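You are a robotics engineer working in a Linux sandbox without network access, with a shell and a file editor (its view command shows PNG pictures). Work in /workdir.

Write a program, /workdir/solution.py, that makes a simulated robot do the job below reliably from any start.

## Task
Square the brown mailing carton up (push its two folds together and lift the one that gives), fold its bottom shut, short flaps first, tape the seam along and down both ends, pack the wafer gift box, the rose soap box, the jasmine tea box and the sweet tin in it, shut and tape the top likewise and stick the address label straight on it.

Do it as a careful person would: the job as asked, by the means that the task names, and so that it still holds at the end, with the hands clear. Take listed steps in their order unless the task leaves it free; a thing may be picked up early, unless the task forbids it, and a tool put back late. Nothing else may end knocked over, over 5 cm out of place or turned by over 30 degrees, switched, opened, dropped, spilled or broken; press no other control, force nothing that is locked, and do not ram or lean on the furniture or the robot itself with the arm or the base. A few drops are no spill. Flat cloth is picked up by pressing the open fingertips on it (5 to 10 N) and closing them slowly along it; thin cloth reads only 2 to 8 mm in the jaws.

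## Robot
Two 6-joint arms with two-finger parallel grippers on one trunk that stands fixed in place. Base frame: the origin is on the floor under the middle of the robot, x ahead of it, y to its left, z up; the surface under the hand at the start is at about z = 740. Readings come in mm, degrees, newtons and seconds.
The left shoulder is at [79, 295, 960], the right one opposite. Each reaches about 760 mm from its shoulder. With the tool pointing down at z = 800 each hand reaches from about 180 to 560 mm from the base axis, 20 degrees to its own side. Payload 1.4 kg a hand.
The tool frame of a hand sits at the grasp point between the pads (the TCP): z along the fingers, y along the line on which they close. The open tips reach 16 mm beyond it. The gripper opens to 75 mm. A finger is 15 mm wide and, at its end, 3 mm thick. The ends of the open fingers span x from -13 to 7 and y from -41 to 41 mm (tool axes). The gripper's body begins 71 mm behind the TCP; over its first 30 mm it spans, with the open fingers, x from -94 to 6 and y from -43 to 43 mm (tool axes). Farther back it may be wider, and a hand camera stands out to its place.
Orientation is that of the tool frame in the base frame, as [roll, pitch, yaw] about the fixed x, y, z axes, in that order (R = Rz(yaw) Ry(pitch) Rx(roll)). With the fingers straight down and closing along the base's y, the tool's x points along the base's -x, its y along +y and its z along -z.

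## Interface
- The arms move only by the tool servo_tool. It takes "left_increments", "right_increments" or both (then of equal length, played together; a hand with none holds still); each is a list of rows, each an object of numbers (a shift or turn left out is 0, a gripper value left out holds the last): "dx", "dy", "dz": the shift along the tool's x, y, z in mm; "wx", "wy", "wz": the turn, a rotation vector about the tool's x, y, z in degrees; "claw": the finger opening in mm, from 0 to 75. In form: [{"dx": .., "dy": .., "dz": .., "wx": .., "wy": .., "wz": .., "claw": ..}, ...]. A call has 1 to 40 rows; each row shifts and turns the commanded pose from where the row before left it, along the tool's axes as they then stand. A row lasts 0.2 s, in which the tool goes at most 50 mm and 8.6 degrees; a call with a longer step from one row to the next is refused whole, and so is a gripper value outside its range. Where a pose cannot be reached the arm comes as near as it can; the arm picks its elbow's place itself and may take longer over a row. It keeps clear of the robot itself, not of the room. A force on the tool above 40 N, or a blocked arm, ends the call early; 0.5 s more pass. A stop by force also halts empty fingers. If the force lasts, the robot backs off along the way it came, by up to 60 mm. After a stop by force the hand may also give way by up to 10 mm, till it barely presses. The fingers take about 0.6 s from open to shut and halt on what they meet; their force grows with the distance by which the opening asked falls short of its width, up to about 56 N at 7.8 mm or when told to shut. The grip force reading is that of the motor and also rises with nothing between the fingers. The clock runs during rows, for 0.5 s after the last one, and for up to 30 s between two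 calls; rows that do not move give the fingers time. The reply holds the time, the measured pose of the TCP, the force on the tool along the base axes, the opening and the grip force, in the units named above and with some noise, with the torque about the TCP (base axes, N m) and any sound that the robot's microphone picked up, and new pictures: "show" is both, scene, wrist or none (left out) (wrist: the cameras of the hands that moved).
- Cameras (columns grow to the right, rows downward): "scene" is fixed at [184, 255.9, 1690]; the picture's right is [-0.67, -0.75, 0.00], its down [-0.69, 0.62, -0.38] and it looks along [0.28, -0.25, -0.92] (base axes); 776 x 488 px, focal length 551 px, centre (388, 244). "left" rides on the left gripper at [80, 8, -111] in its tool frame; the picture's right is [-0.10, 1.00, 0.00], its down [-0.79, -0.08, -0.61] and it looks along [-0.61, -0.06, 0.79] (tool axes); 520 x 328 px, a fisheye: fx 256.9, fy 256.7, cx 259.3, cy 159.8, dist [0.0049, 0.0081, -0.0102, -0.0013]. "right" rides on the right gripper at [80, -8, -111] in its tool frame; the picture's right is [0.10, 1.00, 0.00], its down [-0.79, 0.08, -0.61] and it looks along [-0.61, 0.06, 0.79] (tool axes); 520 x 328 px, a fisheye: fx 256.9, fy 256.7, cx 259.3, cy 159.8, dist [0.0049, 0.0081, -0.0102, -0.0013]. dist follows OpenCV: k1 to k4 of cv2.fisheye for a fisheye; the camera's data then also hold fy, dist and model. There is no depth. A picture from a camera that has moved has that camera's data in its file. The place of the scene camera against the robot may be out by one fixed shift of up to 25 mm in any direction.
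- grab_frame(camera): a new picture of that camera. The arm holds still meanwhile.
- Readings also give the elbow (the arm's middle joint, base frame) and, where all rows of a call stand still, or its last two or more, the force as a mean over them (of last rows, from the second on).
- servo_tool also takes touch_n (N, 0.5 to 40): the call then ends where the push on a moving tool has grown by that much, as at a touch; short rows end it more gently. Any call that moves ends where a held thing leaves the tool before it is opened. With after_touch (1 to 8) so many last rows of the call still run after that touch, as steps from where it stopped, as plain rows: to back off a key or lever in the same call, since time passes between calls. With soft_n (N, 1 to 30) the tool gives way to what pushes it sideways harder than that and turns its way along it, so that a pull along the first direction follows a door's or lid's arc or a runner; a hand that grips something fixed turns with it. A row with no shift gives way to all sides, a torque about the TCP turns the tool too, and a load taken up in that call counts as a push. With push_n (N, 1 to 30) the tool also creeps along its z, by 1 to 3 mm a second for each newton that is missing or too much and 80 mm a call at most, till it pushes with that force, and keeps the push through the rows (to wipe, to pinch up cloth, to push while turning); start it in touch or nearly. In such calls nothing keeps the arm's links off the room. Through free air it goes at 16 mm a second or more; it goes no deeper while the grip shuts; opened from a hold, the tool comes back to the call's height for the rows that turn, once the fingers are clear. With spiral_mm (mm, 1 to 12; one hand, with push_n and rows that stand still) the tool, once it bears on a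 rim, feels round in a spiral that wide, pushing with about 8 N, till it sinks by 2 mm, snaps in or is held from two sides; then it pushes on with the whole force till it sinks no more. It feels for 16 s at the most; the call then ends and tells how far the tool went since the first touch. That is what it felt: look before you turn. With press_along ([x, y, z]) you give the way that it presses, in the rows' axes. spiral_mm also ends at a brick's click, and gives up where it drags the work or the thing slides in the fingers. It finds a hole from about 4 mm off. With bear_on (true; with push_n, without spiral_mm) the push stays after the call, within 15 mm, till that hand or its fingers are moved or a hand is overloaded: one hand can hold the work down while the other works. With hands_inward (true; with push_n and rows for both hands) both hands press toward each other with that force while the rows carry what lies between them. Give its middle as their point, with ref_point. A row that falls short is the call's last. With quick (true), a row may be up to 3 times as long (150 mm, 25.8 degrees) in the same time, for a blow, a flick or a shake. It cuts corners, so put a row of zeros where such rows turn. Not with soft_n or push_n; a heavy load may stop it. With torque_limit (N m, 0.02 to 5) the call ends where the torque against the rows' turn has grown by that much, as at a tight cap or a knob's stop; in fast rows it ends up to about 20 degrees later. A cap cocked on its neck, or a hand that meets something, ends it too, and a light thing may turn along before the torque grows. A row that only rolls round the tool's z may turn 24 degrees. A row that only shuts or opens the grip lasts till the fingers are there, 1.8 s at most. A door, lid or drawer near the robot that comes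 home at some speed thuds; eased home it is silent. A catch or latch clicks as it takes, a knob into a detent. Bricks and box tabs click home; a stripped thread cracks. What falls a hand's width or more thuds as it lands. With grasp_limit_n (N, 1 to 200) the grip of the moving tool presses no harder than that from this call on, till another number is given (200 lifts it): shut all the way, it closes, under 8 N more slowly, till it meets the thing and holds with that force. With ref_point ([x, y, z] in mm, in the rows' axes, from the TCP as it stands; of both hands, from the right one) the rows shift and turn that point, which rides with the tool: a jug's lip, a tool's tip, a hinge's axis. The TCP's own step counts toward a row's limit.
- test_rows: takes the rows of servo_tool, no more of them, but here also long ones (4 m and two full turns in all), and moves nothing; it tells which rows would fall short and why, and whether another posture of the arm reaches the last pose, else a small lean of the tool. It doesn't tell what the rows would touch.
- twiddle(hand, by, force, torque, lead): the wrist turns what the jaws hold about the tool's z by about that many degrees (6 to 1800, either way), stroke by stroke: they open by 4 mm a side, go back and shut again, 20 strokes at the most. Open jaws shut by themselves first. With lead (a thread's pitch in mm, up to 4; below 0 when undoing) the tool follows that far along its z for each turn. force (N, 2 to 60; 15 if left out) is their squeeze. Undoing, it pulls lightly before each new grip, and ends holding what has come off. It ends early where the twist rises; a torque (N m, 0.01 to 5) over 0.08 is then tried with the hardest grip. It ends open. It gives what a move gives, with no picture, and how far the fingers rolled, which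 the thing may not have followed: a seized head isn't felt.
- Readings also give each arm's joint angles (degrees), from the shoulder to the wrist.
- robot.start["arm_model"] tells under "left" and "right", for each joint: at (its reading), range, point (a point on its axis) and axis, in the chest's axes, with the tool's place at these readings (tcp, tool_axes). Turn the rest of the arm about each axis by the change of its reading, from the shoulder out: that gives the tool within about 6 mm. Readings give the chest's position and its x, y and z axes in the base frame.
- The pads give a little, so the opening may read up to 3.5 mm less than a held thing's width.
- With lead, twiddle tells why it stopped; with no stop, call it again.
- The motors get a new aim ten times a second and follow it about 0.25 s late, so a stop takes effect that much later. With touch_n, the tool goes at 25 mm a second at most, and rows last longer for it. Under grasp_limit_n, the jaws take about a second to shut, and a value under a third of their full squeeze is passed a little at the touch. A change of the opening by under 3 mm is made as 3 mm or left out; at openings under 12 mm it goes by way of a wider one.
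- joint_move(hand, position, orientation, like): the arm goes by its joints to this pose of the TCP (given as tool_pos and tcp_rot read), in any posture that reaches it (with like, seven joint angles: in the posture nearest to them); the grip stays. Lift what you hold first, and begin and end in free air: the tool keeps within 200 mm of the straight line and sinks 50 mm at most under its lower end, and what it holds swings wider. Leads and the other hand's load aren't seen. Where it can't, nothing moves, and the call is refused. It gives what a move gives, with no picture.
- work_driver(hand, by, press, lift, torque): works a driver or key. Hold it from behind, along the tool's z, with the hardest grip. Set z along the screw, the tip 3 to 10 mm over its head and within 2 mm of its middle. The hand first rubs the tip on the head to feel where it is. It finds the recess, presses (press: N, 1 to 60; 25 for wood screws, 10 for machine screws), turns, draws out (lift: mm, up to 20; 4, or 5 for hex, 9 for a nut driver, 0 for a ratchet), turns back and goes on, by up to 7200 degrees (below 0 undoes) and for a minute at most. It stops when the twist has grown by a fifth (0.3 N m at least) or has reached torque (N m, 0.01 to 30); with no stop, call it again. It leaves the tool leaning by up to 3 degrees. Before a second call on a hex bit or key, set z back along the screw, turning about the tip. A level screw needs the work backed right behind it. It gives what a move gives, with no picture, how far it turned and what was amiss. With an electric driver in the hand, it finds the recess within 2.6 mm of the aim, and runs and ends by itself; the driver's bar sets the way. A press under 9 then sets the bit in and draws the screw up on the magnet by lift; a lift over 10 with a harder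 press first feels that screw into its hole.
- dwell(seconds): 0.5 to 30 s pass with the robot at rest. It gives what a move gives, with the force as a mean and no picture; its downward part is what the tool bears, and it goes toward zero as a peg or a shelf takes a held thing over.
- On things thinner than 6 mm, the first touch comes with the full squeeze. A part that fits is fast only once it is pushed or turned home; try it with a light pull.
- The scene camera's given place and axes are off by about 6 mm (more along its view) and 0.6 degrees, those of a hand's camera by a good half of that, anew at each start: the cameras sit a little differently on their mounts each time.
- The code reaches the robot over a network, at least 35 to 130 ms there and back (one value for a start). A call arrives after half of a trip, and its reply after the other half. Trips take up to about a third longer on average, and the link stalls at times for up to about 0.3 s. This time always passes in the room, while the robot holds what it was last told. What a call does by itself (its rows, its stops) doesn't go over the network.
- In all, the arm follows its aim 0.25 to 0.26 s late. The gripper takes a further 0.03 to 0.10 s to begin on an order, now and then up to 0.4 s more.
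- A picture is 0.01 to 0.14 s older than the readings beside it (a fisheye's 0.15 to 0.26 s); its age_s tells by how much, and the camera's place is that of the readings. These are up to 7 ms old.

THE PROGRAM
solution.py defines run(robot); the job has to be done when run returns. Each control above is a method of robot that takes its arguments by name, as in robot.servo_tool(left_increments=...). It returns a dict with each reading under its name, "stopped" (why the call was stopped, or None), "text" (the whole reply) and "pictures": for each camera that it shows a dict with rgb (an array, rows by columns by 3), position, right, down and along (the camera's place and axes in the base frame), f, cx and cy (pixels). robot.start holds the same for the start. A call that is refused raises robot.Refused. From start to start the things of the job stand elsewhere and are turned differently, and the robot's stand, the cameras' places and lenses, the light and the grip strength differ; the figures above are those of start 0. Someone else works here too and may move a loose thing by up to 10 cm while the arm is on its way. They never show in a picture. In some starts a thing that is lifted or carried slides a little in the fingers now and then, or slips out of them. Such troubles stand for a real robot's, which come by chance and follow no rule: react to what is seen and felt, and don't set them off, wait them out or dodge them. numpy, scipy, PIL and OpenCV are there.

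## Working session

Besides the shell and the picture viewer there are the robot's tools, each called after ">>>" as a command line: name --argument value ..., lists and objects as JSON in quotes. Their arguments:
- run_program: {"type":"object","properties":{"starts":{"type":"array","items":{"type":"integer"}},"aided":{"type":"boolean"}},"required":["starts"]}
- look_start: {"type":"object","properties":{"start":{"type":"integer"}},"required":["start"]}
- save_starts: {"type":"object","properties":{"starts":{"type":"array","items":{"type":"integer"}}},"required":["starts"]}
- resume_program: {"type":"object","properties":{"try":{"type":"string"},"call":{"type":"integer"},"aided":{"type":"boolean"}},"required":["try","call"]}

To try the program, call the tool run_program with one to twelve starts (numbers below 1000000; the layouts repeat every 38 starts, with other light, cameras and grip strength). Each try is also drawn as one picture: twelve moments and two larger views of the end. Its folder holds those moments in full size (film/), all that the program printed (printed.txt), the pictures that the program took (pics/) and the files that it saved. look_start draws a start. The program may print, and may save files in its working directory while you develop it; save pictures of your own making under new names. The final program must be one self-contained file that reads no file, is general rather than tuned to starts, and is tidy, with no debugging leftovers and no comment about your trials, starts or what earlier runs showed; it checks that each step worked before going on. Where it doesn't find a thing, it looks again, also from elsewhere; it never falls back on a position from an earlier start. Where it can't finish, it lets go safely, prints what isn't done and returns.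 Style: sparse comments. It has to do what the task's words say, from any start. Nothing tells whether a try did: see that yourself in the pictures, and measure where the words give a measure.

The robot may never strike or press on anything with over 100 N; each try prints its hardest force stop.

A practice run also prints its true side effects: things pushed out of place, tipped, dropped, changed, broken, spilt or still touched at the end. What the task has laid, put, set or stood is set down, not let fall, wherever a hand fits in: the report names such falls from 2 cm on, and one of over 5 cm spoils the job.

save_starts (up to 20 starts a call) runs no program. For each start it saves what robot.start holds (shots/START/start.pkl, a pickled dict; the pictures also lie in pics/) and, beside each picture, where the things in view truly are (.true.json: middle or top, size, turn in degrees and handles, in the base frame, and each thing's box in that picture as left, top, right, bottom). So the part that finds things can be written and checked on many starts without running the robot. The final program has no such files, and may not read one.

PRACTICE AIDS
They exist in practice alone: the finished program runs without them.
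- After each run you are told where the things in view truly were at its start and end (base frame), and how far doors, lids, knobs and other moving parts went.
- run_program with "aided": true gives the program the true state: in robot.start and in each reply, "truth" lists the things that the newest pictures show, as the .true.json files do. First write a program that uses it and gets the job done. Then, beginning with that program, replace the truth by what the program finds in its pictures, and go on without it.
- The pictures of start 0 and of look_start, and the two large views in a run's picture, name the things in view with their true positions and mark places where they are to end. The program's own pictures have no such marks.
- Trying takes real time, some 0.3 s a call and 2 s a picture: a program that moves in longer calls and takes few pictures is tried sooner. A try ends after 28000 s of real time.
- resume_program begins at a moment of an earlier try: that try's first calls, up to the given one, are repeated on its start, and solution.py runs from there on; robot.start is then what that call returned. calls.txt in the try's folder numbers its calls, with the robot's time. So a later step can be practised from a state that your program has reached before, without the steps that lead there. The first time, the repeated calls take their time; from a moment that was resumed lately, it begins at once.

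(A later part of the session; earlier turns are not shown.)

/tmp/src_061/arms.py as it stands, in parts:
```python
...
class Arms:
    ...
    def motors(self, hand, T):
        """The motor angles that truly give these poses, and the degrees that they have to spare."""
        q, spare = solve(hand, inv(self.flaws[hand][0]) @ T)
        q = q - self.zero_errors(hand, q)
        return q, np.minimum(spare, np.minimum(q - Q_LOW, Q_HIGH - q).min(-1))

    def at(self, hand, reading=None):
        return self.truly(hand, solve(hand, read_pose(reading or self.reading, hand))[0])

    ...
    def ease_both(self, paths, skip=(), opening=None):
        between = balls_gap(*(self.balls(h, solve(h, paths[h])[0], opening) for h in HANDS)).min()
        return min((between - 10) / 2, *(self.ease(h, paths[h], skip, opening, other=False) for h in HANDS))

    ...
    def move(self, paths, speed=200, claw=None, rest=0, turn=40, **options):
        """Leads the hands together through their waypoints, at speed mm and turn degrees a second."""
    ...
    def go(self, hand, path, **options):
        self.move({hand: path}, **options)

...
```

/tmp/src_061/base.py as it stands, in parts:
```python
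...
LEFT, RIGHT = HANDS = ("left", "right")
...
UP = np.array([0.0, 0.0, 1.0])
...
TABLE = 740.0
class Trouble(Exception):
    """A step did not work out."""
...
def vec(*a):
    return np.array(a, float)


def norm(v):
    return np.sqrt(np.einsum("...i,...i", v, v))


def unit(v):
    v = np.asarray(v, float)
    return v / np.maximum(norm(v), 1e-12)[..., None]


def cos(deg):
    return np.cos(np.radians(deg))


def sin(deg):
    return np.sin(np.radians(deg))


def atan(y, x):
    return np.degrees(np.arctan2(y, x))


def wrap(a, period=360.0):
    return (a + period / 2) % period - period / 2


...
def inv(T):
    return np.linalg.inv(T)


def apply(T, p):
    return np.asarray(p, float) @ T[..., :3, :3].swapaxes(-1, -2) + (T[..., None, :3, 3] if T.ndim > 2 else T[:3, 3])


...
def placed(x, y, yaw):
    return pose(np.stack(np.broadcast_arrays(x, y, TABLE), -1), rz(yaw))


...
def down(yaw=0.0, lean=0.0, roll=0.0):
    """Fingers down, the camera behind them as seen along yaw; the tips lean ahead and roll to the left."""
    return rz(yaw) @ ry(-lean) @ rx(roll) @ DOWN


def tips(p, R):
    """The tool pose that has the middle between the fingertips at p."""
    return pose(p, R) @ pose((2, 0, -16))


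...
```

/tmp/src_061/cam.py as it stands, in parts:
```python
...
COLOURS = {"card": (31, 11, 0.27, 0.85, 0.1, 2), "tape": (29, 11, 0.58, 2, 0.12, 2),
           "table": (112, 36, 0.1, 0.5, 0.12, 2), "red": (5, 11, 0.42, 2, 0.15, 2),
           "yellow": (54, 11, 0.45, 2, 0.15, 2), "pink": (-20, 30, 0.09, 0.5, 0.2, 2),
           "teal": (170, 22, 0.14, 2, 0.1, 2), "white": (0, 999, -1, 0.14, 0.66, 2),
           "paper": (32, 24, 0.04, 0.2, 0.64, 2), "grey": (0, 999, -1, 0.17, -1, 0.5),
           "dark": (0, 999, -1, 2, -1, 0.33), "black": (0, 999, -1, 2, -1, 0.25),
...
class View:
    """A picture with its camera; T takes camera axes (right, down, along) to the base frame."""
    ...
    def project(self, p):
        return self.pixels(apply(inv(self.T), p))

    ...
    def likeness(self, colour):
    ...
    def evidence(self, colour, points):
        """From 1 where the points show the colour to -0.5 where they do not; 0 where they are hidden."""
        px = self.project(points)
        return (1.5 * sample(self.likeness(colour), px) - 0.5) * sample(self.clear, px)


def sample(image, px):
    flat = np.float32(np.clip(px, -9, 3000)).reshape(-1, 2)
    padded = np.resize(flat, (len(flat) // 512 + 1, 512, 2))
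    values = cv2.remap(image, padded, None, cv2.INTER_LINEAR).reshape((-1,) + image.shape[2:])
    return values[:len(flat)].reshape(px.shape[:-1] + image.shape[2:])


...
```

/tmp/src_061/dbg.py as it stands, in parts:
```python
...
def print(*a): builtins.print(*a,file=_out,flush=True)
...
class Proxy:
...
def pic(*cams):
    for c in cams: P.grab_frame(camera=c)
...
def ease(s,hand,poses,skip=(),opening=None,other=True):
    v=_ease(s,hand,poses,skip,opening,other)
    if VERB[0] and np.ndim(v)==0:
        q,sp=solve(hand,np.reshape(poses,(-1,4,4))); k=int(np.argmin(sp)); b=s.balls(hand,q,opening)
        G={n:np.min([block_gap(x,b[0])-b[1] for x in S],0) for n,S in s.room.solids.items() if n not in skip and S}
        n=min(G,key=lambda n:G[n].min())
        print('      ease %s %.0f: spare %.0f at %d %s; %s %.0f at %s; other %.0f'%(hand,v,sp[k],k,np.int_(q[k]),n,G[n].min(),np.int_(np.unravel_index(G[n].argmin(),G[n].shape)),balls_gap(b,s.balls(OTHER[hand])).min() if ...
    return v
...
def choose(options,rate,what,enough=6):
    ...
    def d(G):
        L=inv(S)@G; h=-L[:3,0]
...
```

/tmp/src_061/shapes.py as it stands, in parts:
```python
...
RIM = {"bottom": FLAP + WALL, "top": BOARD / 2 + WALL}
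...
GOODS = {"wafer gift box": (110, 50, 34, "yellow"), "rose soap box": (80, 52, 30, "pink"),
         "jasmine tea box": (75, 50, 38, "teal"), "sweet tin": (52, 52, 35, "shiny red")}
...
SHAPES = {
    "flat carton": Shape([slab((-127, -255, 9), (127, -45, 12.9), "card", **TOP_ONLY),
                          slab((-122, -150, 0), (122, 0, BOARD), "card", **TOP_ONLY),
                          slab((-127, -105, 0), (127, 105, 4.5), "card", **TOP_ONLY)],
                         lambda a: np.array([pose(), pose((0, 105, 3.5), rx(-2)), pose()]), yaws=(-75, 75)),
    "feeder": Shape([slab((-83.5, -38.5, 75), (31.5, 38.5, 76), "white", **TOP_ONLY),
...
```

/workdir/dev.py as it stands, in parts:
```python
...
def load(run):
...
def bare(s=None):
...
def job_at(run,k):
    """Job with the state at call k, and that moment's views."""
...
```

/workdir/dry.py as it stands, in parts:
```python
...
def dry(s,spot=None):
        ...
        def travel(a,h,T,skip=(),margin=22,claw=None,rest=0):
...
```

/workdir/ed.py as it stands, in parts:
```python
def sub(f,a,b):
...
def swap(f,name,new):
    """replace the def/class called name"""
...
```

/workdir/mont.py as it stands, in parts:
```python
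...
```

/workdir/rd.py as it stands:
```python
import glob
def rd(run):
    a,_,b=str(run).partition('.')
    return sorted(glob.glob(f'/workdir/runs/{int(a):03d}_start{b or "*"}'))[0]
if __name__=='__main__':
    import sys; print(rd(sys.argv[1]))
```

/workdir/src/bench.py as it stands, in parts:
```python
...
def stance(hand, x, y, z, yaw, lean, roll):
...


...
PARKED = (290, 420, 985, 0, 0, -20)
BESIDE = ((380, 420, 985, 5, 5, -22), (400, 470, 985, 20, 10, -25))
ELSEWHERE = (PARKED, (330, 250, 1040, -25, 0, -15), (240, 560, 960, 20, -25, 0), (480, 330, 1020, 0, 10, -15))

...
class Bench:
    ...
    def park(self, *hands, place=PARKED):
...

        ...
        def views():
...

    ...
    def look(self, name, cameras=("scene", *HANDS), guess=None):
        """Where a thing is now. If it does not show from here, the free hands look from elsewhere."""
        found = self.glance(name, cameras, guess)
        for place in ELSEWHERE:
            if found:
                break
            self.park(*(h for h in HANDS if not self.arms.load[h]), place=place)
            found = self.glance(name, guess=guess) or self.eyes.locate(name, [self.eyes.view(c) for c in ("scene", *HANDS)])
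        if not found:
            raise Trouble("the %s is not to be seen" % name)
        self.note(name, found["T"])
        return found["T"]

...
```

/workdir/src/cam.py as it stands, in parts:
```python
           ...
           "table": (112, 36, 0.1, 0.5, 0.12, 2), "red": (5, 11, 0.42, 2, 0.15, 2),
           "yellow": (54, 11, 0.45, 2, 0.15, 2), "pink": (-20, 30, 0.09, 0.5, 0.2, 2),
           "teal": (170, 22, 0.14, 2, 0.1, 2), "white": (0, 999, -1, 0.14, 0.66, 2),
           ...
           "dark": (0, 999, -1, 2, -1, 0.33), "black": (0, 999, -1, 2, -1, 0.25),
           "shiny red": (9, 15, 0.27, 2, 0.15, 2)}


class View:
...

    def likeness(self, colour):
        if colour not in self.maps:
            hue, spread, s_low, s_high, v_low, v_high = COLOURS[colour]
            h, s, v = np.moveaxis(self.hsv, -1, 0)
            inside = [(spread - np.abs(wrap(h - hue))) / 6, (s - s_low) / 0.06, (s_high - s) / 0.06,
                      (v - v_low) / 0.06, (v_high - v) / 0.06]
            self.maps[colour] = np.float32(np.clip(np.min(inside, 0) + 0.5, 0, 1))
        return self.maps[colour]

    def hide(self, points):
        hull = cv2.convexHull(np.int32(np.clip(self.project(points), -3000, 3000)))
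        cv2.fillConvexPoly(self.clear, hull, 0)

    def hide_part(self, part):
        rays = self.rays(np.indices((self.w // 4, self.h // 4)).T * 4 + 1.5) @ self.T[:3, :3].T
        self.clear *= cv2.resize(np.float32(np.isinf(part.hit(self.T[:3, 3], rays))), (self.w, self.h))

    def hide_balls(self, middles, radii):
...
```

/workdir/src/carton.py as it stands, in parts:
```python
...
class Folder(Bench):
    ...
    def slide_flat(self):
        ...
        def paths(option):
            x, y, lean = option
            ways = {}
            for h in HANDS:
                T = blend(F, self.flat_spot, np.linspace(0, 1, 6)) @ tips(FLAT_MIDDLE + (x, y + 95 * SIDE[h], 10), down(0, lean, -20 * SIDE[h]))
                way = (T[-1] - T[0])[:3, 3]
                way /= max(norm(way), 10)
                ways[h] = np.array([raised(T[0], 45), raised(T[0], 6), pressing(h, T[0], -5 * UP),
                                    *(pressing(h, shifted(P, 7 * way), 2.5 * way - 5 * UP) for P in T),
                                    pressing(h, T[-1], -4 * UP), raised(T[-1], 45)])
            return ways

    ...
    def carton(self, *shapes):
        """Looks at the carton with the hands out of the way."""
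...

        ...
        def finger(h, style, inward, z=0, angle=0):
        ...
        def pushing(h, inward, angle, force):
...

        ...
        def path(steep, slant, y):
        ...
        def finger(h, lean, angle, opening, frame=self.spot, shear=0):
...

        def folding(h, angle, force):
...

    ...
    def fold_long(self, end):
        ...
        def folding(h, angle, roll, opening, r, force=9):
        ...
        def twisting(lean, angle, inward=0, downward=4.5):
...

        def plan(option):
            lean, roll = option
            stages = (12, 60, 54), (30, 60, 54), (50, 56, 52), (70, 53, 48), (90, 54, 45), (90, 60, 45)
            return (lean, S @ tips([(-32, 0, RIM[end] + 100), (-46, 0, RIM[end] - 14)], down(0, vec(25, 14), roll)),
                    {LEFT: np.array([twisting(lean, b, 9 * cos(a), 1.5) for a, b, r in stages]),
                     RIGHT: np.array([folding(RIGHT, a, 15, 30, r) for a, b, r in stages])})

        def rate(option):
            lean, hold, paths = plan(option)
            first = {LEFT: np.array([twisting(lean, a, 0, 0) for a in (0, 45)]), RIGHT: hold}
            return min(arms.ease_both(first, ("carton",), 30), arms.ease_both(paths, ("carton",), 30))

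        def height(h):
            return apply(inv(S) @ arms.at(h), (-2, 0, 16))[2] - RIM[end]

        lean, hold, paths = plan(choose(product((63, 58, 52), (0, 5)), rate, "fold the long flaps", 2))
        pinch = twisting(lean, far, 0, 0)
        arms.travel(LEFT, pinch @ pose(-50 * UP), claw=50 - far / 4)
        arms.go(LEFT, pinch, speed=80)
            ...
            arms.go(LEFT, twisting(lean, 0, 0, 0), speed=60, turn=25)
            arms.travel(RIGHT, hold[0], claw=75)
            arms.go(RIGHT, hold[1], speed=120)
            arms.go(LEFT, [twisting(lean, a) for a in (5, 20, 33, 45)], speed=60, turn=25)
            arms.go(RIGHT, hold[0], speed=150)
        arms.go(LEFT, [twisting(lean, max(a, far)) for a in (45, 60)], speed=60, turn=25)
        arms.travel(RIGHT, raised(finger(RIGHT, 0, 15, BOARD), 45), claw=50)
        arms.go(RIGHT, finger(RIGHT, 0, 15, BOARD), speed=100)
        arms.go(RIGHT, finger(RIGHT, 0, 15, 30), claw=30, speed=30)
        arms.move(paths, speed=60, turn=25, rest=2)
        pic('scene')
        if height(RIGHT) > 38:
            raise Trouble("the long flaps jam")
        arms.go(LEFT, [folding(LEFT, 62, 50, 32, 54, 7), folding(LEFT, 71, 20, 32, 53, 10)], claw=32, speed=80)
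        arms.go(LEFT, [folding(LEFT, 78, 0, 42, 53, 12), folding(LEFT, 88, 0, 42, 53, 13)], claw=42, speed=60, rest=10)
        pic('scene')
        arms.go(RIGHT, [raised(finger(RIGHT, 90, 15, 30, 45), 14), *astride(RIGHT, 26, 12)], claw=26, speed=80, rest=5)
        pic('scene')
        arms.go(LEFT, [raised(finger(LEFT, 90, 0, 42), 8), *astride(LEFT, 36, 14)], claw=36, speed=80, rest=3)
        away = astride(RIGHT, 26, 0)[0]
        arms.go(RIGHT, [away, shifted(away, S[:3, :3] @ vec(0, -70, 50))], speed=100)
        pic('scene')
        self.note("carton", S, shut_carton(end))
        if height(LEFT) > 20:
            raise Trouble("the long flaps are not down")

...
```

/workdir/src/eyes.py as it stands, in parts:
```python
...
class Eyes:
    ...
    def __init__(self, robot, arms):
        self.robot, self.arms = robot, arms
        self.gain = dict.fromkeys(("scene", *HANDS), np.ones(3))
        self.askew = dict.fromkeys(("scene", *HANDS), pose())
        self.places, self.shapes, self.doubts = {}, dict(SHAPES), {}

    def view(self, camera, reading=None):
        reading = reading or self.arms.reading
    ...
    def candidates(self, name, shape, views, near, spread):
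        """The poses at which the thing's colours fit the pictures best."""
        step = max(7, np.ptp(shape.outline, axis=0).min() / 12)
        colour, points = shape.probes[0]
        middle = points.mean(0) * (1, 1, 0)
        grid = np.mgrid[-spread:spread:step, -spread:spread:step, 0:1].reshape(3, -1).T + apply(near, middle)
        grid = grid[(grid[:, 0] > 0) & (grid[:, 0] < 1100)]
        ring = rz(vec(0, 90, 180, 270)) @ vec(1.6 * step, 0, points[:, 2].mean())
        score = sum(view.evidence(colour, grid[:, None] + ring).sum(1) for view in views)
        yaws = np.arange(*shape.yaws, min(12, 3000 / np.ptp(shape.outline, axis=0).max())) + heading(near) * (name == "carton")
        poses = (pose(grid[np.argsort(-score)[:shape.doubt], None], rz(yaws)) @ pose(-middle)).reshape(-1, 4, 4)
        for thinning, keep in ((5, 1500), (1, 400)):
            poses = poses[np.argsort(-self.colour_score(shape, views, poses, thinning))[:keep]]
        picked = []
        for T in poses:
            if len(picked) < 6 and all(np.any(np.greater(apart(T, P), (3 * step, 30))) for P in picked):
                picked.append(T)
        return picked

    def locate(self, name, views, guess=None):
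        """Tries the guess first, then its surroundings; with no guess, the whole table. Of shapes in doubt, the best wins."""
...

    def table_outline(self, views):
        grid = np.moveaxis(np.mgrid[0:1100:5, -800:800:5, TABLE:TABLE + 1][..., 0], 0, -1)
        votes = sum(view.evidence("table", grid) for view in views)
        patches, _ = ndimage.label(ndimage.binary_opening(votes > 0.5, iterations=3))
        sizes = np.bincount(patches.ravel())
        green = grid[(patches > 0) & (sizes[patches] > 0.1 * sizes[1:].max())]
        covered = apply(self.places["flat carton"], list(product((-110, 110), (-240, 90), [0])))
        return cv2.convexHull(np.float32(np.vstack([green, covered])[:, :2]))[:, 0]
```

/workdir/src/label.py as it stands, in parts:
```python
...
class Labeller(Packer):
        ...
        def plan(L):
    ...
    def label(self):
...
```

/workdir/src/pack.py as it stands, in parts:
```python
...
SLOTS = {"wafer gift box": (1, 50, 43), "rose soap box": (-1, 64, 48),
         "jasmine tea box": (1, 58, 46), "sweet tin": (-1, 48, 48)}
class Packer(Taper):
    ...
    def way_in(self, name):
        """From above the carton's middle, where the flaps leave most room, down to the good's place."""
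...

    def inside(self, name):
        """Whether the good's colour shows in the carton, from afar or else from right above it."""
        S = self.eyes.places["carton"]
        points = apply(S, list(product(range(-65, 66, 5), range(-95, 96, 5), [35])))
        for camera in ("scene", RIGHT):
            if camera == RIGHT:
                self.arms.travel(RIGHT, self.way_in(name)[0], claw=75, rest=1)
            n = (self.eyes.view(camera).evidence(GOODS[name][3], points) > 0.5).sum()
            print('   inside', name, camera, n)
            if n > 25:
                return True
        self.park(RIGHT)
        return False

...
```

```bash
cd /workdir && cp -r src /tmp/src_062
cat > /tmp/e.py <<'EOF'
from ed import *
sub('carton','''        def plan(option):
            lean, roll = option
            stages = (12, 60, 54), (30, 60, 54), (50, 56, 52), (70, 53, 48), (90, 54, 45), (90, 60, 45)
            return (lean, S @ tips([(-32, 0, RIM[end] + 100), (-46, 0, RIM[end] - 14)], down(0, vec(25, 14), roll)),
                    {LEFT: np.array([twisting(lean, b, 9 * cos(a), 1.5) for a, b, r in stages]),
                     RIGHT: np.array([folding(RIGHT, a, 15, 30, r) for a, b, r in stages])})

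        def rate(option):
            lean, hold, paths = plan(option)
            first = {LEFT: np.array([twisting(lean, a, 0, 0) for a in (0, 45)]), RIGHT: hold}
            return min(arms.ease_both(first, ("carton",), 30), arms.ease_both(paths, ("carton",), 30))

        def height(h):
            return apply(inv(S) @ arms.at(h), (-2, 0, 16))[2] - RIM[end]

        lean, hold, paths = plan(choose(product((63, 58, 52), (0, 5)), rate, "fold the long flaps", 2))
        pinch = twisting(lean, far, 0, 0)
''','''        def pushing(lean, angle, force):
            aim, way = min(angle + 28, 90), min(angle + 10, 90)
            return {LEFT: twisting(lean, np.interp(angle, (5, 45, 70, 90), (60, 53, 54, 60)), force * cos(way), 1.5),
                    RIGHT: finger(RIGHT, aim, 15, 30, np.interp(aim, (30, 90), (54, 45)), force * cos(way), force * sin(way))}

        def holding(roll):
            return S @ tips([(-32, 0, RIM[end] + 100), (-46, 0, RIM[end] - 14)], down(0, vec(25, 14), roll))

        def rate(option):
            lean, roll = option
            stages = [{LEFT: np.array([twisting(lean, a, 0, 0) for a in (0, 45)]), RIGHT: holding(roll)}]
            return min(arms.ease_both(poses, ("carton",), 30) for poses in stages + [pushing(lean, a, 8) for a in (0, 30, 60, 90)])

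        def tip(h, y=0):
            return apply(inv(S) @ arms.at(h), (-2, y, 16)) - RIM[end] * UP

        lean, roll = choose(product((63, 58, 52), (0, 5)), rate, "fold the long flaps", 2)
        pinch, hold = twisting(lean, far, 0, 0), holding(roll)
''')
sub('carton','''        arms.go(RIGHT, finger(RIGHT, 0, 15, 30), claw=30, speed=30)
        arms.move(paths, speed=60, turn=25, rest=2)
        pic('scene')
        if height(RIGHT) > 38:
            raise Trouble("the long flaps jam")
''','''        arms.go(RIGHT, [finger(RIGHT, a, 15, 30) for a in (0, close)], claw=30, speed=30)
        force = 10
        while close < 72:
            arms.move(pushing(lean, close, force), speed=70, turn=25)
            last, close = close, max(atan(tip(RIGHT, 17)[0] - tip(LEFT)[0] + 102, tip(RIGHT, 17)[2]) + 6, 0)
            print('   near flap', int(close), force)
            force += 2 * (close < last + 7)
            if force > 16:
                raise Trouble("the long flaps jam")
        arms.move(pushing(lean, 90, 9), speed=70, turn=25, rest=1)
        pic('scene')
''')
sub('carton','if height(LEFT) > 20:','if tip(LEFT)[2] > 20:')
sub('cam','''            self.maps[colour] = np.float32(np.clip(np.min(inside, 0) + 0.5, 0, 1))
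''','''            like = np.clip(np.min(inside, 0) + 0.5, 0, 1)
            if colour in GLOSSY:
                glare = (v > 0.62) & ((s < 0.08) | (inside[0] > 0) & (s < s_low + 0.03))
                patches = ndimage.label(glare | (like > 0.5))[0].ravel()
                tinted = np.bincount(patches, like.ravel()) > 0.12 * np.bincount(patches)
                like = np.maximum(like, glare & tinted[patches].reshape(like.shape))
            self.maps[colour] = np.float32(like)
''')
sub('cam','''"shiny red": (9, 15, 0.27, 2, 0.15, 2)}
''','''"shiny red": (9, 15, 0.27, 2, 0.15, 2)}
GLOSSY = ("yellow", "pink", "teal", "shiny red")
''')
sub('cam','"yellow": (54, 11, 0.45,','"yellow": (55, 11, 0.3,')
EOF
python3 - < /tmp/e.py
cat > /tmp/e.py <<'EOF'
from dev import *
ims=[]
for k,c in((395,'right'),(393,'scene')):
    j,V=job_at('62.0',k); v=V[c]
    S=j.eyes.places['carton']
    pts=apply(S, list(product(range(-65, 66, 5), range(-95, 96, 5), [35])))
    print(c,[(n,(v.evidence(n,pts)>.5).sum()) for n in GLOSSY])
rows=[]
for run,k in (('62.0',395),('62.6',280),('62.0',393)):
    j,V=job_at(run,k)
    for c,v in V.items():
        if k==393 and c!='scene': continue
        im=np.clip(v.rgb[...,::-1]*255*.45,0,255)
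        for n,col in zip(GLOSSY,((0,255,255),(255,0,255),(255,255,0),(0,0,255))):
            l=v.likeness(n)[...,None]; im=im*(1-l)+l*col
        rows.append(cv2.resize(np.uint8(im),(560,352),interpolation=cv2.INTER_AREA))
    if run=='62.6': j.eyes.locate('wafer gift box',list(V.values()),j.eyes.places['wafer gift box'])
cv2.imwrite('v/a.png',np.vstack([np.hstack(rows[:2]),np.hstack(rows[2:4])]))
EOF
python3 - < /tmp/e.py
```

```text
right [('yellow', np.int64(67)), ('pink', np.int64(174)), ('teal', np.int64(105)), ('shiny red', np.int64(25))]
scene [('yellow', np.int64(214)), ('pink', np.int64(96)), ('teal', np.int64(2)), ('shiny red', np.int64(30))]
   wafer gift box [(76, 0.76, 85, 0), (37, 0.39, 47, 0)] [418 125] 0 []
```

View /workdir/v/a.png

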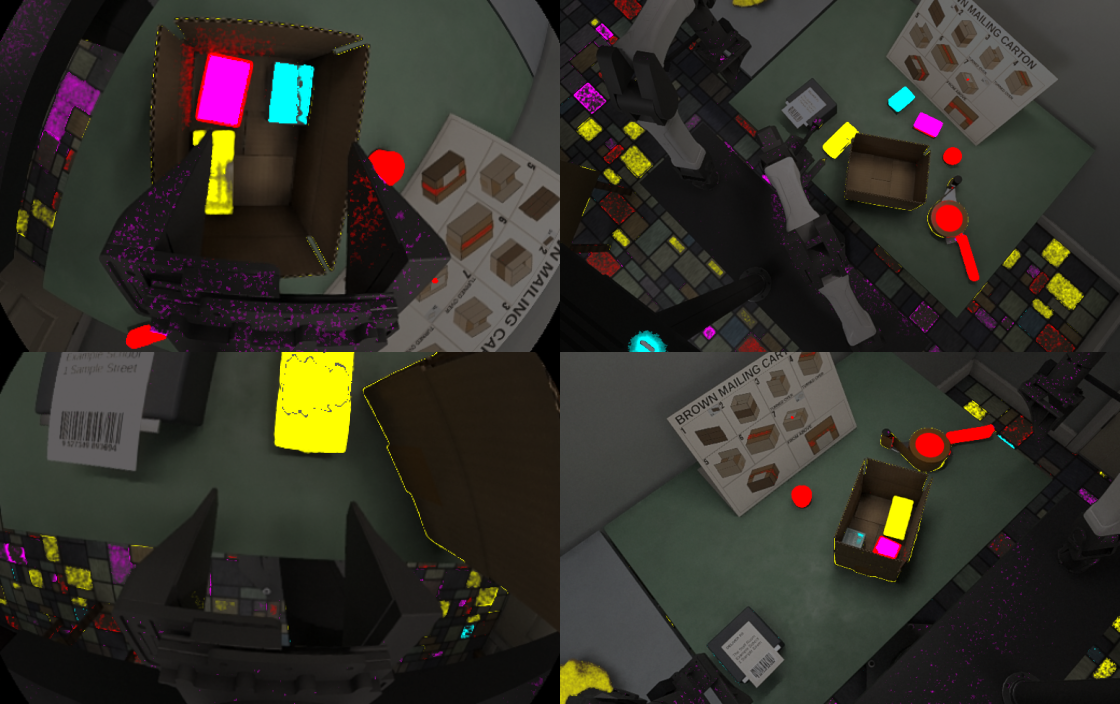

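```bash
cd /workdir && grep -n "\.table\b\|on_table" src/*.py dry.py dev.py ts.py xb.py | cut -c1-140; cat dry.py; cat xb.py; cat > /tmp/e.py <<'EOF'
from dev import *
a=bare()
R=[]
for p in product((200,260,330,420,500),(200,300,400,500,580),(930,960,985),(-60,-30,0,30,60),(-15,0,15,30),(-25,0,20)):
    e=a.motors(LEFT,stance(LEFT,*p))[1]
    if e>5:
        T=stance(LEFT,*p); c=apply(T,(80,8,-111)); d=T[:3,:3]@vec(-.61,-.06,.79)+T[:3,:3]@vec(.79,.08,.61)*0.35
        g=c+d*(TABLE-c[2])/d[2]
        R.append((p,round(float(e)),np.int_(c),np.int_(g[:2])))
for goal in ((200,520),(350,600),(600,350),(620,150),(330,130),(650,520)):
    print(goal)
    for r in sorted([r for r in R if r[0][1]>=300],key=lambda r:norm(r[3]-vec(*goal))-(r[0][2]-930))[:2]: print('   ',r)
EOF
python3 - < /tmp/e.py
```

```text
src/bench.py:26:        self.table = self.spot = None
src/bench.py:72:        self.table = eyes.table_outline(views())
src/bench.py:100:    def on_table(self, points):
src/bench.py:101:        inward = unit(np.roll(self.table, -1, 0) - self.table)[:, ::-1] * (-1, 1)
src/bench.py:102:        return (points[..., :2] @ inward.T - (self.table * inward).sum(1)).min((-1, -2))
src/bench.py:120:        return np.min([self.on_table(points), self.elbow_room(points, name), self.out_of_way(name, T)], 0)
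src/carton.py:25:            room = min(self.elbow_room(p[None], "flat carton", *LIES) - 135, self.on_table(p + 90 * circle))
src/carton.py:43:            overhang = -self.on_table(apply(G, [(-75, 125, 0), (-75, -275, 0)]))
dry.py:33:    def stock(j,r): j.eyes.places.update(lay); j.table=table
import sys,pickle,io,json,re,numpy as np
FAST=__import__('os').environ.get('FAST')
LAY=pickle.load(open('layouts.pkl','rb'))
src=open('solution.py').read().replace("_out=open('out.txt','w')","import io; _out=io.StringIO()").replace("pickle.dump(P.log,open('log.pkl','wb'))","pass")
for a in('flat - span() < 21','height(RIGHT) > 38','height(LEFT) > 20','self.roller_at()[2] < top - 12'): src=src.replace(a,'False')
src=src.replace('edge = self.roller_at()[1] + 4','edge = wall + 4')
def dry(s,spot=None):
    ns={}; exec(compile(src,'solution.py','exec'),ns); lay=dict(LAY[s%38]); table=lay.pop('table')
    class Fake:
        Refused=type('Refused',(Exception,),{})
        def __init__(f):
            f.start=dict(pickle.load(open(f'shots/{s%38}/start.pkl','rb')))
            if ns['STATE']: f.start=pickle.loads(ns['base64'].b64decode(ns['STATE']))['reading']
            f.o=dict(f.start,stopped=None,text='',pictures={},heard='rip '*9+'snap'); f.T={h:ns['read_pose'](f.o,h) for h in('left','right')}
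        def servo_tool(f,**k):
            for h in f.T:
                rows=k.get(h+'_increments',[]); worst=99
                for r in rows:
                    d=[r['dx'],r['dy'],r['dz']]; w=[r['wx'],r['wy'],r['wz']]
                    assert np.linalg.norm(d)<=50 and np.linalg.norm(w)<=8.6,(d,w)
                    f.T[h]=f.T[h]@ns['pose'](d,ns['turned'](w)); worst=min(worst,ns['solve'](h,f.T[h])[1])
                    if 'claw' in r:
                        fr=sys._getframe(); wd=0
                        while fr and not wd: wd=fr.f_locals['shape'].width if fr.f_code.co_name=='pick' else 0; fr=fr.f_back
                        f.o[h+'_opening']=r['claw'] or wd or 3
                if rows: n=len(rows)
                if worst<-1: ns['print']('DRY out of reach',h,round(worst,1),len(ns['P'].log))
                f.o[h+'_tool_pos']=f.T[h][:3,3]; f.o[h+'_tcp_rot']=ns['Rotation'].from_matrix(f.T[h][:3,:3]).as_euler('xyz',degrees=True)
            f.o['t']=round(f.o['t']+n*.2+.6,1)
            return dict(f.o)
        def grab_frame(f,**k): return dict(f.o)
        dwell=test_rows=grab_frame
    def stock(j,r): j.eyes.places.update(lay); j.table=table
    ns['Bench'].take_stock=stock
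    ns['Bench'].glance=lambda j,n,c=0,guess=None:dict(T=j.eyes.places[n],angles=j.eyes.shapes[n].angles,share=1,count=100)
    ns['Labeller'].label_hold=lambda j,s:(s,(0,0,0)); ns['Labeller'].label_near=lambda j,L:np.zeros(3) if j.label_pressed or L[2,3]<830 else None
    ns['Packer'].inside=lambda j,n:True
    tp=ns['Taper'].tape
    def tape(j,end): tp(j,end); j.strips=getattr(j,'strips',0)+1
    ns['Taper'].tape=tape; ns['Taper'].taped=lambda j,end:(True,True,j.strips%2==0)
    ns['steps'].__defaults__=(99,1)
    if FAST:
        def travel(a,h,T,skip=(),margin=22,claw=None,rest=0):
            if a.motors(h,T)[1]<-4: raise ns['Trouble']('unreachable')
            f=a.robot.r; a.sent[h]=f.T[h]=a.command(h,T); a.go(h,T,claw=claw)
        ns['Arms'].travel=travel
    if spot: ns['Folder'].find_spot=lambda j:setattr(j,'spot',ns['placed'](*spot))
    if 'DRY' in ns: ns['DRY'](ns)
    ns['run'](Fake()); j=ns['P'].job
    return ns['_out'].getvalue()+'spot %s'%(None if j.spot is None else j.spot[:2,3])
if __name__=='__main__':
    if len(sys.argv)==2:
        t=dry(int(sys.argv[1])).split('\n')
        print('\n'.join(l[:200] for l in t if not l.startswith(('#','      gun')))); print([l for l in t if l.startswith('#')][-1:])
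    else:
        for s in sys.argv[2:]:
            t=dry(int(s)).split('\n')
            print(s,t[-1],'steps',sum(l.startswith('===') and ' done ' in l for l in t),'|',*dict.fromkeys([re.sub(r'\s+',' ',l).replace('chose','')[:70 if 'ease' in l or 'TR' in l or 'shift' in l else 34]+' |' for l in t if re.search(r'^DRY|TROUBLE|Error|^      ease \w+ -|shift.*cost ([5-9]|\d\d|inf)|chose [a-z ]+ (-|[01]\.)',l) and 'chose fetch' not in l]),flush=True)
import sys,pickle,glob,base64,os
src=''.join(open(f'src/{f}.py').read() for f in open('order.txt').read().split()+['dbg','x'])
if len(sys.argv)>1:
    d=__import__('rd').rd(sys.argv[1]); n=int(sys.argv[2])
    L=pickle.load(open(d+'/log.pkl','rb'))
    rd=[r for r in L[:n+1] if r and 'left_tool_pos' in r][-1]
    truth={t['name'].replace('brown mailing carton','c'):t for r in L[:n+1] if r and r.get('pictures') for t in r.get('truth') or []}
    st=dict(n=n,state=L[n]['state'],truth=truth,reading={k:v for k,v in rd.items() if k not in('pictures','state','truth')})
    src=src.replace('STATE=None','STATE=%r'%base64.b64encode(pickle.dumps(st)).decode()); print('resume',d,'t',rd['t'])
compile(src,'solution.py','exec')
open('solution.py','w').write(src)
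(200, 520)
    ((200, 500, 985, -60, -15, 0), 14, array([ 182,  546, 1112]), array([183, 521]))
    ((200, 500, 985, 60, 0, 0), 10, array([ 153,  434, 1096]), array([222, 531]))
(350, 600)
    ((200, 580, 985, -30, 15, 20), 28, array([  93,  606, 1067]), array([348, 600]))
    ((200, 400, 985, 30, 30, 20), 25, array([ 108,  312, 1037]), array([337, 607]))
(600, 350)
    ((500, 300, 985, 30, 15, 0), 11, array([ 404,  253, 1071]), array([599, 352]))
    ((420, 400, 985, 30, 15, -25), 28, array([ 304,  395, 1058]), array([592, 348]))
(620, 150)
    ((420, 300, 985, -60, 30, 20), 48, array([ 332,  391, 1037]), array([627, 162]))
    ((500, 300, 985, 0, 15, -25), 10, array([ 397,  354, 1058]), array([623, 169]))
(330, 130)
    ((200, 300, 985, -60, 30, 0), 6, array([ 144,  412, 1041]), array([302, 111]))
    ((260, 300, 985, -60, 30, 0), 16, array([ 204,  412, 1041]), array([362, 111]))
(650, 520)
    ((500, 500, 985, -30, 15, 20), 29, array([ 393,  526, 1067]), array([648, 520]))
    ((500, 580, 985, -60, 15, 20), 15, array([ 421,  655, 1067]), array([639, 523]))
```

```bash
cd /workdir && cat > /tmp/e.py <<'EOF'
from ed import *
sub('cam','"yellow": (55, 11, 0.3,','"yellow": (55, 11, 0.45,')
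swap('cam','likeness','''    def likeness(self, colour):
        """Glare pales a glossy thing, so it counts as far as it hangs together with the colour."""
        if colour not in self.maps:
            hue, spread, s_low, s_high, v_low, v_high = COLOURS[colour]
            h, s, v = np.moveaxis(self.hsv, -1, 0)
            paled = np.maximum(v / 0.6 * (colour in GLOSSY), 1)
            inside = [(spread - np.abs(wrap(h - hue))) / 6, (s * paled - s_low) / 0.06, (s_high - s) / 0.06,
                      (v - v_low) / 0.06, (v_high - v) / 0.06]
            like = np.clip(np.min(inside, 0) + 0.5, 0, 1)
            if colour in GLOSSY:
                glare = (v > 0.62) & ((s < 0.08) | (inside[0] > 0) & (s < s_low + 0.03))
                patches = ndimage.label(glare | (like > 0.5))[0].ravel()
                tinted = np.bincount(patches, like.ravel() > 0.9) > 0.12 * np.bincount(patches)
                like = np.maximum(like, glare & tinted[patches].reshape(like.shape))
            self.maps[colour] = np.float32(like)
        return self.maps[colour]
''')
sub('bench','ELSEWHERE = (PARKED, (330, 250, 1040, -25, 0, -15), (240, 560, 960, 20, -25, 0), (480, 330, 1020, 0, 10, -15))',
 'ELSEWHERE = (PARKED, (480, 420, 985, -30, 20, -15), (220, 520, 985, -20, 10, 10), (260, 380, 985, -60, 30, 0))')
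sub('bench','''            self.park(*(h for h in HANDS if not self.arms.load[h]), place=place)
''','''            for h in HANDS:
                if not self.arms.load[h] and (place is PARKED or self.arms.ease(h, stance(h, *place)) > 3):
                    self.park(h, place=place)
''')
sub('bench','self.table = self.spot = None','self.spot = None')
sub('bench','self.table = eyes.table_outline(views())','eyes.learn_table(views())')
sub('bench','''    def on_table(self, points):
        inward = unit(np.roll(self.table, -1, 0) - self.table)[:, ::-1] * (-1, 1)
        return (points[..., :2] @ inward.T - (self.table * inward).sum(1)).min((-1, -2))

''','')
sub('bench','self.on_table(','self.eyes.on_table(')
s=open('src/carton.py').read().replace('self.on_table(','self.eyes.on_table('); open('src/carton.py','w').write(s)
sub('eyes','def table_outline(','def learn_table(')
sub('eyes','''        return cv2.convexHull(np.float32(np.vstack([green, covered])[:, :2]))[:, 0]
''','''        self.table = cv2.convexHull(np.float32(np.vstack([green, covered])[:, :2]))[:, 0]

    def on_table(self, points):
        """How far within the table's edge the outermost of the points lies."""
        inward = unit(np.roll(self.table, -1, 0) - self.table)[:, ::-1] * (-1, 1)
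        return (points[..., :2] @ inward.T - (self.table * inward).sum(1)).min((-1, -2))
''')
sub('eyes','''        self.places, self.shapes, self.doubts = {}, dict(SHAPES), {}
''','''        self.places, self.shapes, self.doubts = {}, dict(SHAPES), {}
        self.table = vec((-100, -900), (1100, -900), (1100, 900), (-100, 900))
''')
sub('eyes','grid = grid[(grid[:, 0] > 0) & (grid[:, 0] < 1100)]','grid = grid[self.on_table(grid[:, None]) > -60]')
s=open('dry.py').read().replace('j.table=table','j.eyes.table=table').replace("'height(RIGHT) > 38','height(LEFT) > 20'","'tip(LEFT)[2] > 20'")
s=s.replace("def dry(","src=re.sub(r'last, close = close, .*','last, close = close, close + 25',src)\ndef dry(",1)
open('dry.py','w').write(s)
swap('pack','inside','''    def inside(self, name):
        """Whether a patch of the good's colour shows in the carton, from afar or else from above either end."""
        points = apply(self.eyes.places["carton"], np.mgrid[-70:71:5, -100:101:5, 35:36].T[0])
        for slot in (None, *list(SLOTS)[:2]):
            if slot:
                self.arms.travel(RIGHT, self.way_in(slot)[0], claw=75, rest=1)
            shown = self.eyes.view(RIGHT if slot else "scene").evidence(GOODS[name][3], points)
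            print('   inside', name, slot, ndimage.uniform_filter(shown, 5, mode="constant").max())
            if ndimage.uniform_filter(shown, 5, mode="constant").max() > 0.65:
                return True
        self.park(RIGHT)
        return False
''')
EOF
python3 - < /tmp/e.py; cat ts.py; cat > /tmp/e.py <<'EOF'
from dev import *
a=bare()
for p in ELSEWHERE: print(p,[a.ease(h,stance(h,*p)) for h in HANDS])
import re
for run in ('62.0','62.29','61.1','61.35','61.6','61.18','61.27','61.0'):
    L=load(run)
    for k,r in enumerate(L):
        if r and r.get('pictures') and 'state' in r and 't' not in r:
            P=r['state']['eyes']['places']
            if 'carton' not in P or not r['state']['shape'] or r['state']['shape'][0][0][0]!='top' or r['state']['shape'][1][2]>30: continue
            if any(r['state']['arms']['load'].values()): continue
            n=tuple(int(g not in P) for g in GOODS); c=list(r['pictures'])[0]
            over=norm(r['state']['arms']['aim']['right'][:2,3]-P['carton'][:2,3])<60
            if (c=='scene')==over or c=='left' or (n,c)==globals().get('last'): continue
            last=n,c
            j,V=job_at(run,k)
            pts=apply(P["carton"], np.mgrid[-70:71:5, -100:101:5, 35:36].T[0])
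            print(run,k,c,n,[round(float(ndimage.uniform_filter(V[c].evidence(g[3],pts),5,mode='constant').max()),2) for g in GOODS.values()])
EOF
python3 - < /tmp/e.py
```

```text
from dev import *
import time
class Fake:
    def __init__(s,L): s.start=L[0]
def truth(L):
    T={t['name']:t for r in L if r for t in r.get('truth') or []}
    def P(n,d=0): t=T[n]; return placed(*(t.get('centre') or t['top'])[:2],t['yaw']+d)
    o={n:P(n) for n in GOODS if n in T}
    o['flat carton']=P('brown mailing carton inside',90)@pose((45,0,0))
    for n,k,d in(('gun','red tape gun',0),('feeder','label feeder',90),('leaflet','carton leaflet',90)):
        if k in T:o[n]=P(k,d)
    return o
def stock(run):
    L=load(run); j=Job(Fake(L)); j.arms.reading=L[4]; t=time.process_time()
    j.take_stock(L[1:5]); tr=truth(L[:5])
    print(run,'%.1fs'%(time.process_time()-t),*['%s %s'%(h[0],j.arms.flaws[h][1]) for h in HANDS])
    print('   ',*['%s %s %.1f;'%(n[:5],(j.eyes.places[n]-T)[:2,3],wrap(heading(j.eyes.places[n])-heading(T),180)*(n!='sweet tin')) if n in j.eyes.places else n+' MISSING;' for n,T in tr.items()],[n for n in j.eyes.places if n not in tr])
    return j,L
def show(j,L,views,name='a',scale=1,cols=3):
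    e=j.eyes; names=list(e.places); parts=[p for n in names for p in e.shapes[n].parts]
    poses=np.vstack([e.places[n]@e.shapes[n].arrange(e.shapes[n].angles) for n in names])
    ims=[cv2.resize(overlay(v,parts,poses,None,1),(520,328)) for v in views]
    cv2.imwrite(f'v/{name}.png',mont(ims,cols,scale))
if __name__=='__main__':
    for r in sys.argv[1:]:
        j,L=stock(r)
        show(j,L,[j.eyes.view('scene',L[4])]+[j.eyes.view(h,r) for r in L[1:5] for h in HANDS],scale=.9)
(290, 420, 985, 0, 0, -20) [np.float64(-0.2773861751688713), np.float64(-0.2773861751688713)]
(480, 420, 985, -30, 20, -15) [np.float64(-13.409422979683143), np.float64(-13.409422979683143)]
(220, 520, 985, -20, 10, 10) [np.float64(22.61224825316873), np.float64(22.61224825316873)]
(260, 380, 985, -60, 30, 0) [np.float64(6.958242199374524), np.float64(6.958242199374524)]
62.0 224 scene (0, 0, 0, 0) [-0.18, -0.18, -0.18, -0.18]
62.0 261 right (1, 0, 0, 0) [1.0, 0.0, 0.0, 0.0]
62.0 265 scene (1, 0, 0, 0) [1.0, -0.18, -0.18, -0.18]
62.0 317 right (1, 1, 0, 0) [0.23, 1.0, 0.0, 0.05]
62.0 321 scene (1, 1, 0, 0) [1.0, 1.0, -0.18, -0.01]
62.0 387 right (1, 1, 1, 0) [0.63, 1.0, 1.0, 0.81]
62.0 391 scene (1, 1, 1, 0) [1.0, 1.0, 1.0, 0.08]
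62.0 393 right (1, 1, 1, 0) [0.0, 0.0, 0.0, 0.0]
62.0 397 scene (1, 1, 1, 0) [1.0, 1.0, 1.0, 0.07]
62.0 407 right (1, 1, 1, 0) [0.0, 0.0, 0.0, 0.0]
62.0 411 scene (1, 1, 1, 0) [1.0, 1.0, 0.98, 0.1]
62.0 420 right (1, 1, 1, 0) [0.0, 0.0, 0.0, 0.0]
62.0 424 scene (1, 1, 1, 0) [1.0, 1.0, 1.0, 0.12]
62.0 433 right (1, 1, 1, 0) [0.0, 0.0, 0.0, 0.0]
62.0 437 scene (1, 1, 1, 0) [1.0, 1.0, 1.0, 0.12]
62.29 199 scene (0, 0, 0, 0) [-0.18, -0.18, -0.18, -0.18]
62.29 235 right (1, 0, 0, 0) [1.0, 0.0, 0.0, 0.0]
62.29 239 scene (1, 0, 0, 0) [0.81, -0.18, -0.18, -0.18]
62.29 241 right (1, 0, 0, 0) [-0.08, -0.08, -0.08, -0.08]
62.29 245 scene (1, 0, 0, 0) [0.8, -0.18, -0.18, -0.18]
62.29 281 right (1, 1, 0, 0) [0.82, 1.0, 0.0, 0.19]
62.29 285 scene (1, 1, 0, 0) [0.79, 1.0, -0.18, 1.0]
62.29 377 right (1, 1, 1, 0) [0.15, 1.0, 1.0, 1.0]
62.29 381 scene (1, 1, 1, 0) [1.0, 1.0, -0.18, -0.06]
62.29 383 right (1, 1, 1, 0) [-0.1, -0.1, -0.1, -0.1]
62.29 387 scene (1, 1, 1, 0) [1.0, 1.0, -0.18, -0.05]
62.29 403 right (1, 1, 1, 1) [0.98, 0.0, 0.08, 1.0]
62.29 407 scene (1, 1, 1, 1) [1.0, 1.0, -0.18, 1.0]
61.1 208 scene (0, 0, 0, 0) [-0.18, -0.18, -0.18, -0.18]
61.1 259 right (1, 0, 0, 0) [1.0, 0.0, 0.0, 0.0]
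61.1 263 scene (1, 0, 0, 0) [1.0, -0.18, -0.18, -0.18]
61.1 298 right (1, 1, 0, 0) [0.59, 1.0, 0.0, 0.13]
61.1 302 scene (1, 1, 0, 0) [1.0, 1.0, -0.18, 0.19]
61.1 384 right (1, 1, 1, 0) [0.07, 1.0, 0.93, 0.08]
61.1 388 scene (1, 1, 1, 0) [1.0, 1.0, 0.85, 0.23]
61.1 403 right (1, 1, 1, 1) [1.0, 0.0, 0.05, 1.0]
61.1 407 scene (1, 1, 1, 1) [1.0, 1.0, 0.83, 1.0]
61.35 195 scene (0, 0, 0, 0) [-0.18, -0.18, -0.18, -0.18]
61.35 230 right (1, 0, 0, 0) [1.0, 0.0, 0.0, 0.0]
61.35 234 scene (1, 0, 0, 0) [1.0, -0.18, -0.18, -0.18]
61.35 270 right (1, 1, 0, 0) [0.7, 1.0, 0.0, 0.0]
61.35 274 scene (1, 1, 0, 0) [1.0, 1.0, -0.18, 0.04]
61.35 339 right (1, 1, 1, 0) [0.42, 1.0, 0.97, 0.37]
61.35 343 scene (1, 1, 1, 0) [1.0, 1.0, 0.98, 0.2]
61.35 379 right (1, 1, 1, 1) [1.0, 0.0, 0.0, 1.0]
61.35 383 scene (1, 1, 1, 1) [1.0, 1.0, 0.98, 1.0]
61.6 268 scene (0, 0, 0, 0) [-0.18, -0.18, -0.18, -0.18]
61.6 321 right (1, 0, 0, 0) [1.0, 0.0, 0.0, 0.0]
61.6 325 scene (1, 0, 0, 0) [-0.18, -0.18, -0.18, -0.18]
61.18 206 scene (0, 0, 0, 0) [-0.18, -0.18, -0.18, -0.18]
61.18 244 right (1, 0, 0, 0) [1.0, 0.0, 0.0, 0.0]
61.18 248 scene (1, 0, 0, 0) [0.52, -0.18, -0.18, -0.18]
61.18 283 right (1, 1, 0, 0) [0.68, 1.0, 0.0, 0.0]
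61.18 287 scene (1, 1, 0, 0) [0.44, 1.0, -0.18, -0.03]
61.18 367 right (1, 1, 1, 0) [0.2, 1.0, 1.0, 0.39]
61.18 371 scene (1, 1, 1, 0) [-0.11, 1.0, 0.55, -0.08]
61.18 410 right (1, 1, 1, 1) [1.0, 0.2, 0.0, 1.0]
61.18 414 scene (1, 1, 1, 1) [-0.13, 1.0, 0.48, 1.0]
61.27 206 scene (0, 0, 0, 0) [-0.18, -0.18, -0.18, -0.18]
61.27 242 right (1, 0, 0, 0) [1.0, 0.0, 0.0, 0.0]
61.27 246 scene (1, 0, 0, 0) [1.0, -0.18, -0.18, -0.18]
61.0 218 scene (0, 0, 0, 0) [-0.18, -0.18, -0.18, -0.18]
61.0 266 right (1, 0, 0, 0) [1.0, 0.0, 0.0, 0.0]
61.0 270 scene (1, 0, 0, 0) [1.0, -0.18, -0.18, -0.18]
61.0 322 right (1, 1, 0, 0) [0.2, 1.0, 0.0, 0.09]
61.0 326 scene (1, 1, 0, 0) [1.0, 1.0, -0.18, 0.05]
61.0 391 right (1, 1, 1, 0) [0.68, 1.0, 1.0, 0.14]
61.0 395 scene (1, 1, 1, 0) [1.0, 1.0, 1.0, 0.01]
```

```bash
cd /workdir && cat > /tmp/gl.py <<'EOF'
from dev import *
import os
C={g:[] for g in GOODS}
if not os.path.exists('/tmp/crops.pkl'):
  for d in sorted(glob.glob('runs/0[56]*_start*'))+sorted(glob.glob('runs/047_*')):
    try: L=pickle.load(open(d+'/log.pkl','rb'))
    except Exception: continue
    gain=next((r['state']['eyes']['gain'] for r in L[::-1] if r and r.get('state') and 'eyes' in r['state']),None)
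    if not gain: continue
    seen=set()
    for k,r in enumerate(L):
        for c,p in ((r or {}).get('pictures') or {}).items():
            v=None
            for t in r.get('truth') or []:
                if t['name'] in GOODS and t.get('tilt',0)<10 and t['centre'][2]<775:
                    key=(t['name'],c,*np.int_(vec(*t['centre'])/15),*np.int_(vec(*p['position'])/25))
                    if key in seen: continue
                    seen.add(key)
                    v=v or View(p,gain[c]); x,y,z,_=GOODS[t['name']]
                    F=placed(*t['centre'][:2],t['yaw'])
                    px=v.project(apply(F,np.mgrid[-90:90:1.5,-60:60:1.5,z:z+1].T[0]))
                    m=v.project(apply(F,(0,0,z)))
                    if 30<m[0]<v.w-30 and 30<m[1]<v.h-30: C[t['name']].append((d[5:]+':%d%s'%(k,c[0]),sample(v.rgb,px)))
  pickle.dump(C,open('/tmp/crops.pkl','wb'))
C=pickle.load(open('/tmp/crops.pkl','rb'))
def like(rgb,col):
    v=View.__new__(View); v.maps={}; v.hsv=cv2.cvtColor(cv2.GaussianBlur(rgb,(0,0),.7),cv2.COLOR_RGB2HSV); return v.likeness(col)
rows=[]
for g,(x,y,z,col) in GOODS.items():
    R=[]
    for n,rgb in C[g]:
        mid=rgb[28:52,45:75]
        if mid.mean()<.35: continue
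        R.append((-mid.min(-1).mean(),like(rgb,col).sum()*2.25/(x*y*(.785 if x==y else 1)),n,rgb))
    R.sort(key=lambda r:r[0]); print(g,len(C[g]),len(R),[(round(float(r[1]),2)) for r in R[:10]])
    rows.append(np.hstack([np.vstack([np.clip(r[3][...,::-1],0,1),np.dstack([like(r[3],col)]*3)]) for r in R[:10]]))
cv2.imwrite('v/a.png',np.uint8(np.vstack(rows)*255))
EOF
python3 - < /tmp/gl.py
```

```text
wafer gift box 863 581 [0.02, 0.03, 0.31, 0.31, 0.0, 0.31, 0.04, 0.25, 0.1, 0.28]
rose soap box 837 578 [0.77, 0.7, 0.7, 1.1, 1.77, 1.95, 0.59, 1.69, 1.69, 0.76]
jasmine tea box 773 513 [0.0, 0.09, 0.66, 0.9, 0.63, 0.63, 0.98, 0.88, 1.5, 0.27]
sweet tin 699 446 [0.01, 0.8, 1.14, 1.3, 1.09, 0.92, 0.91, 0.91, 1.08, 0.05]
```

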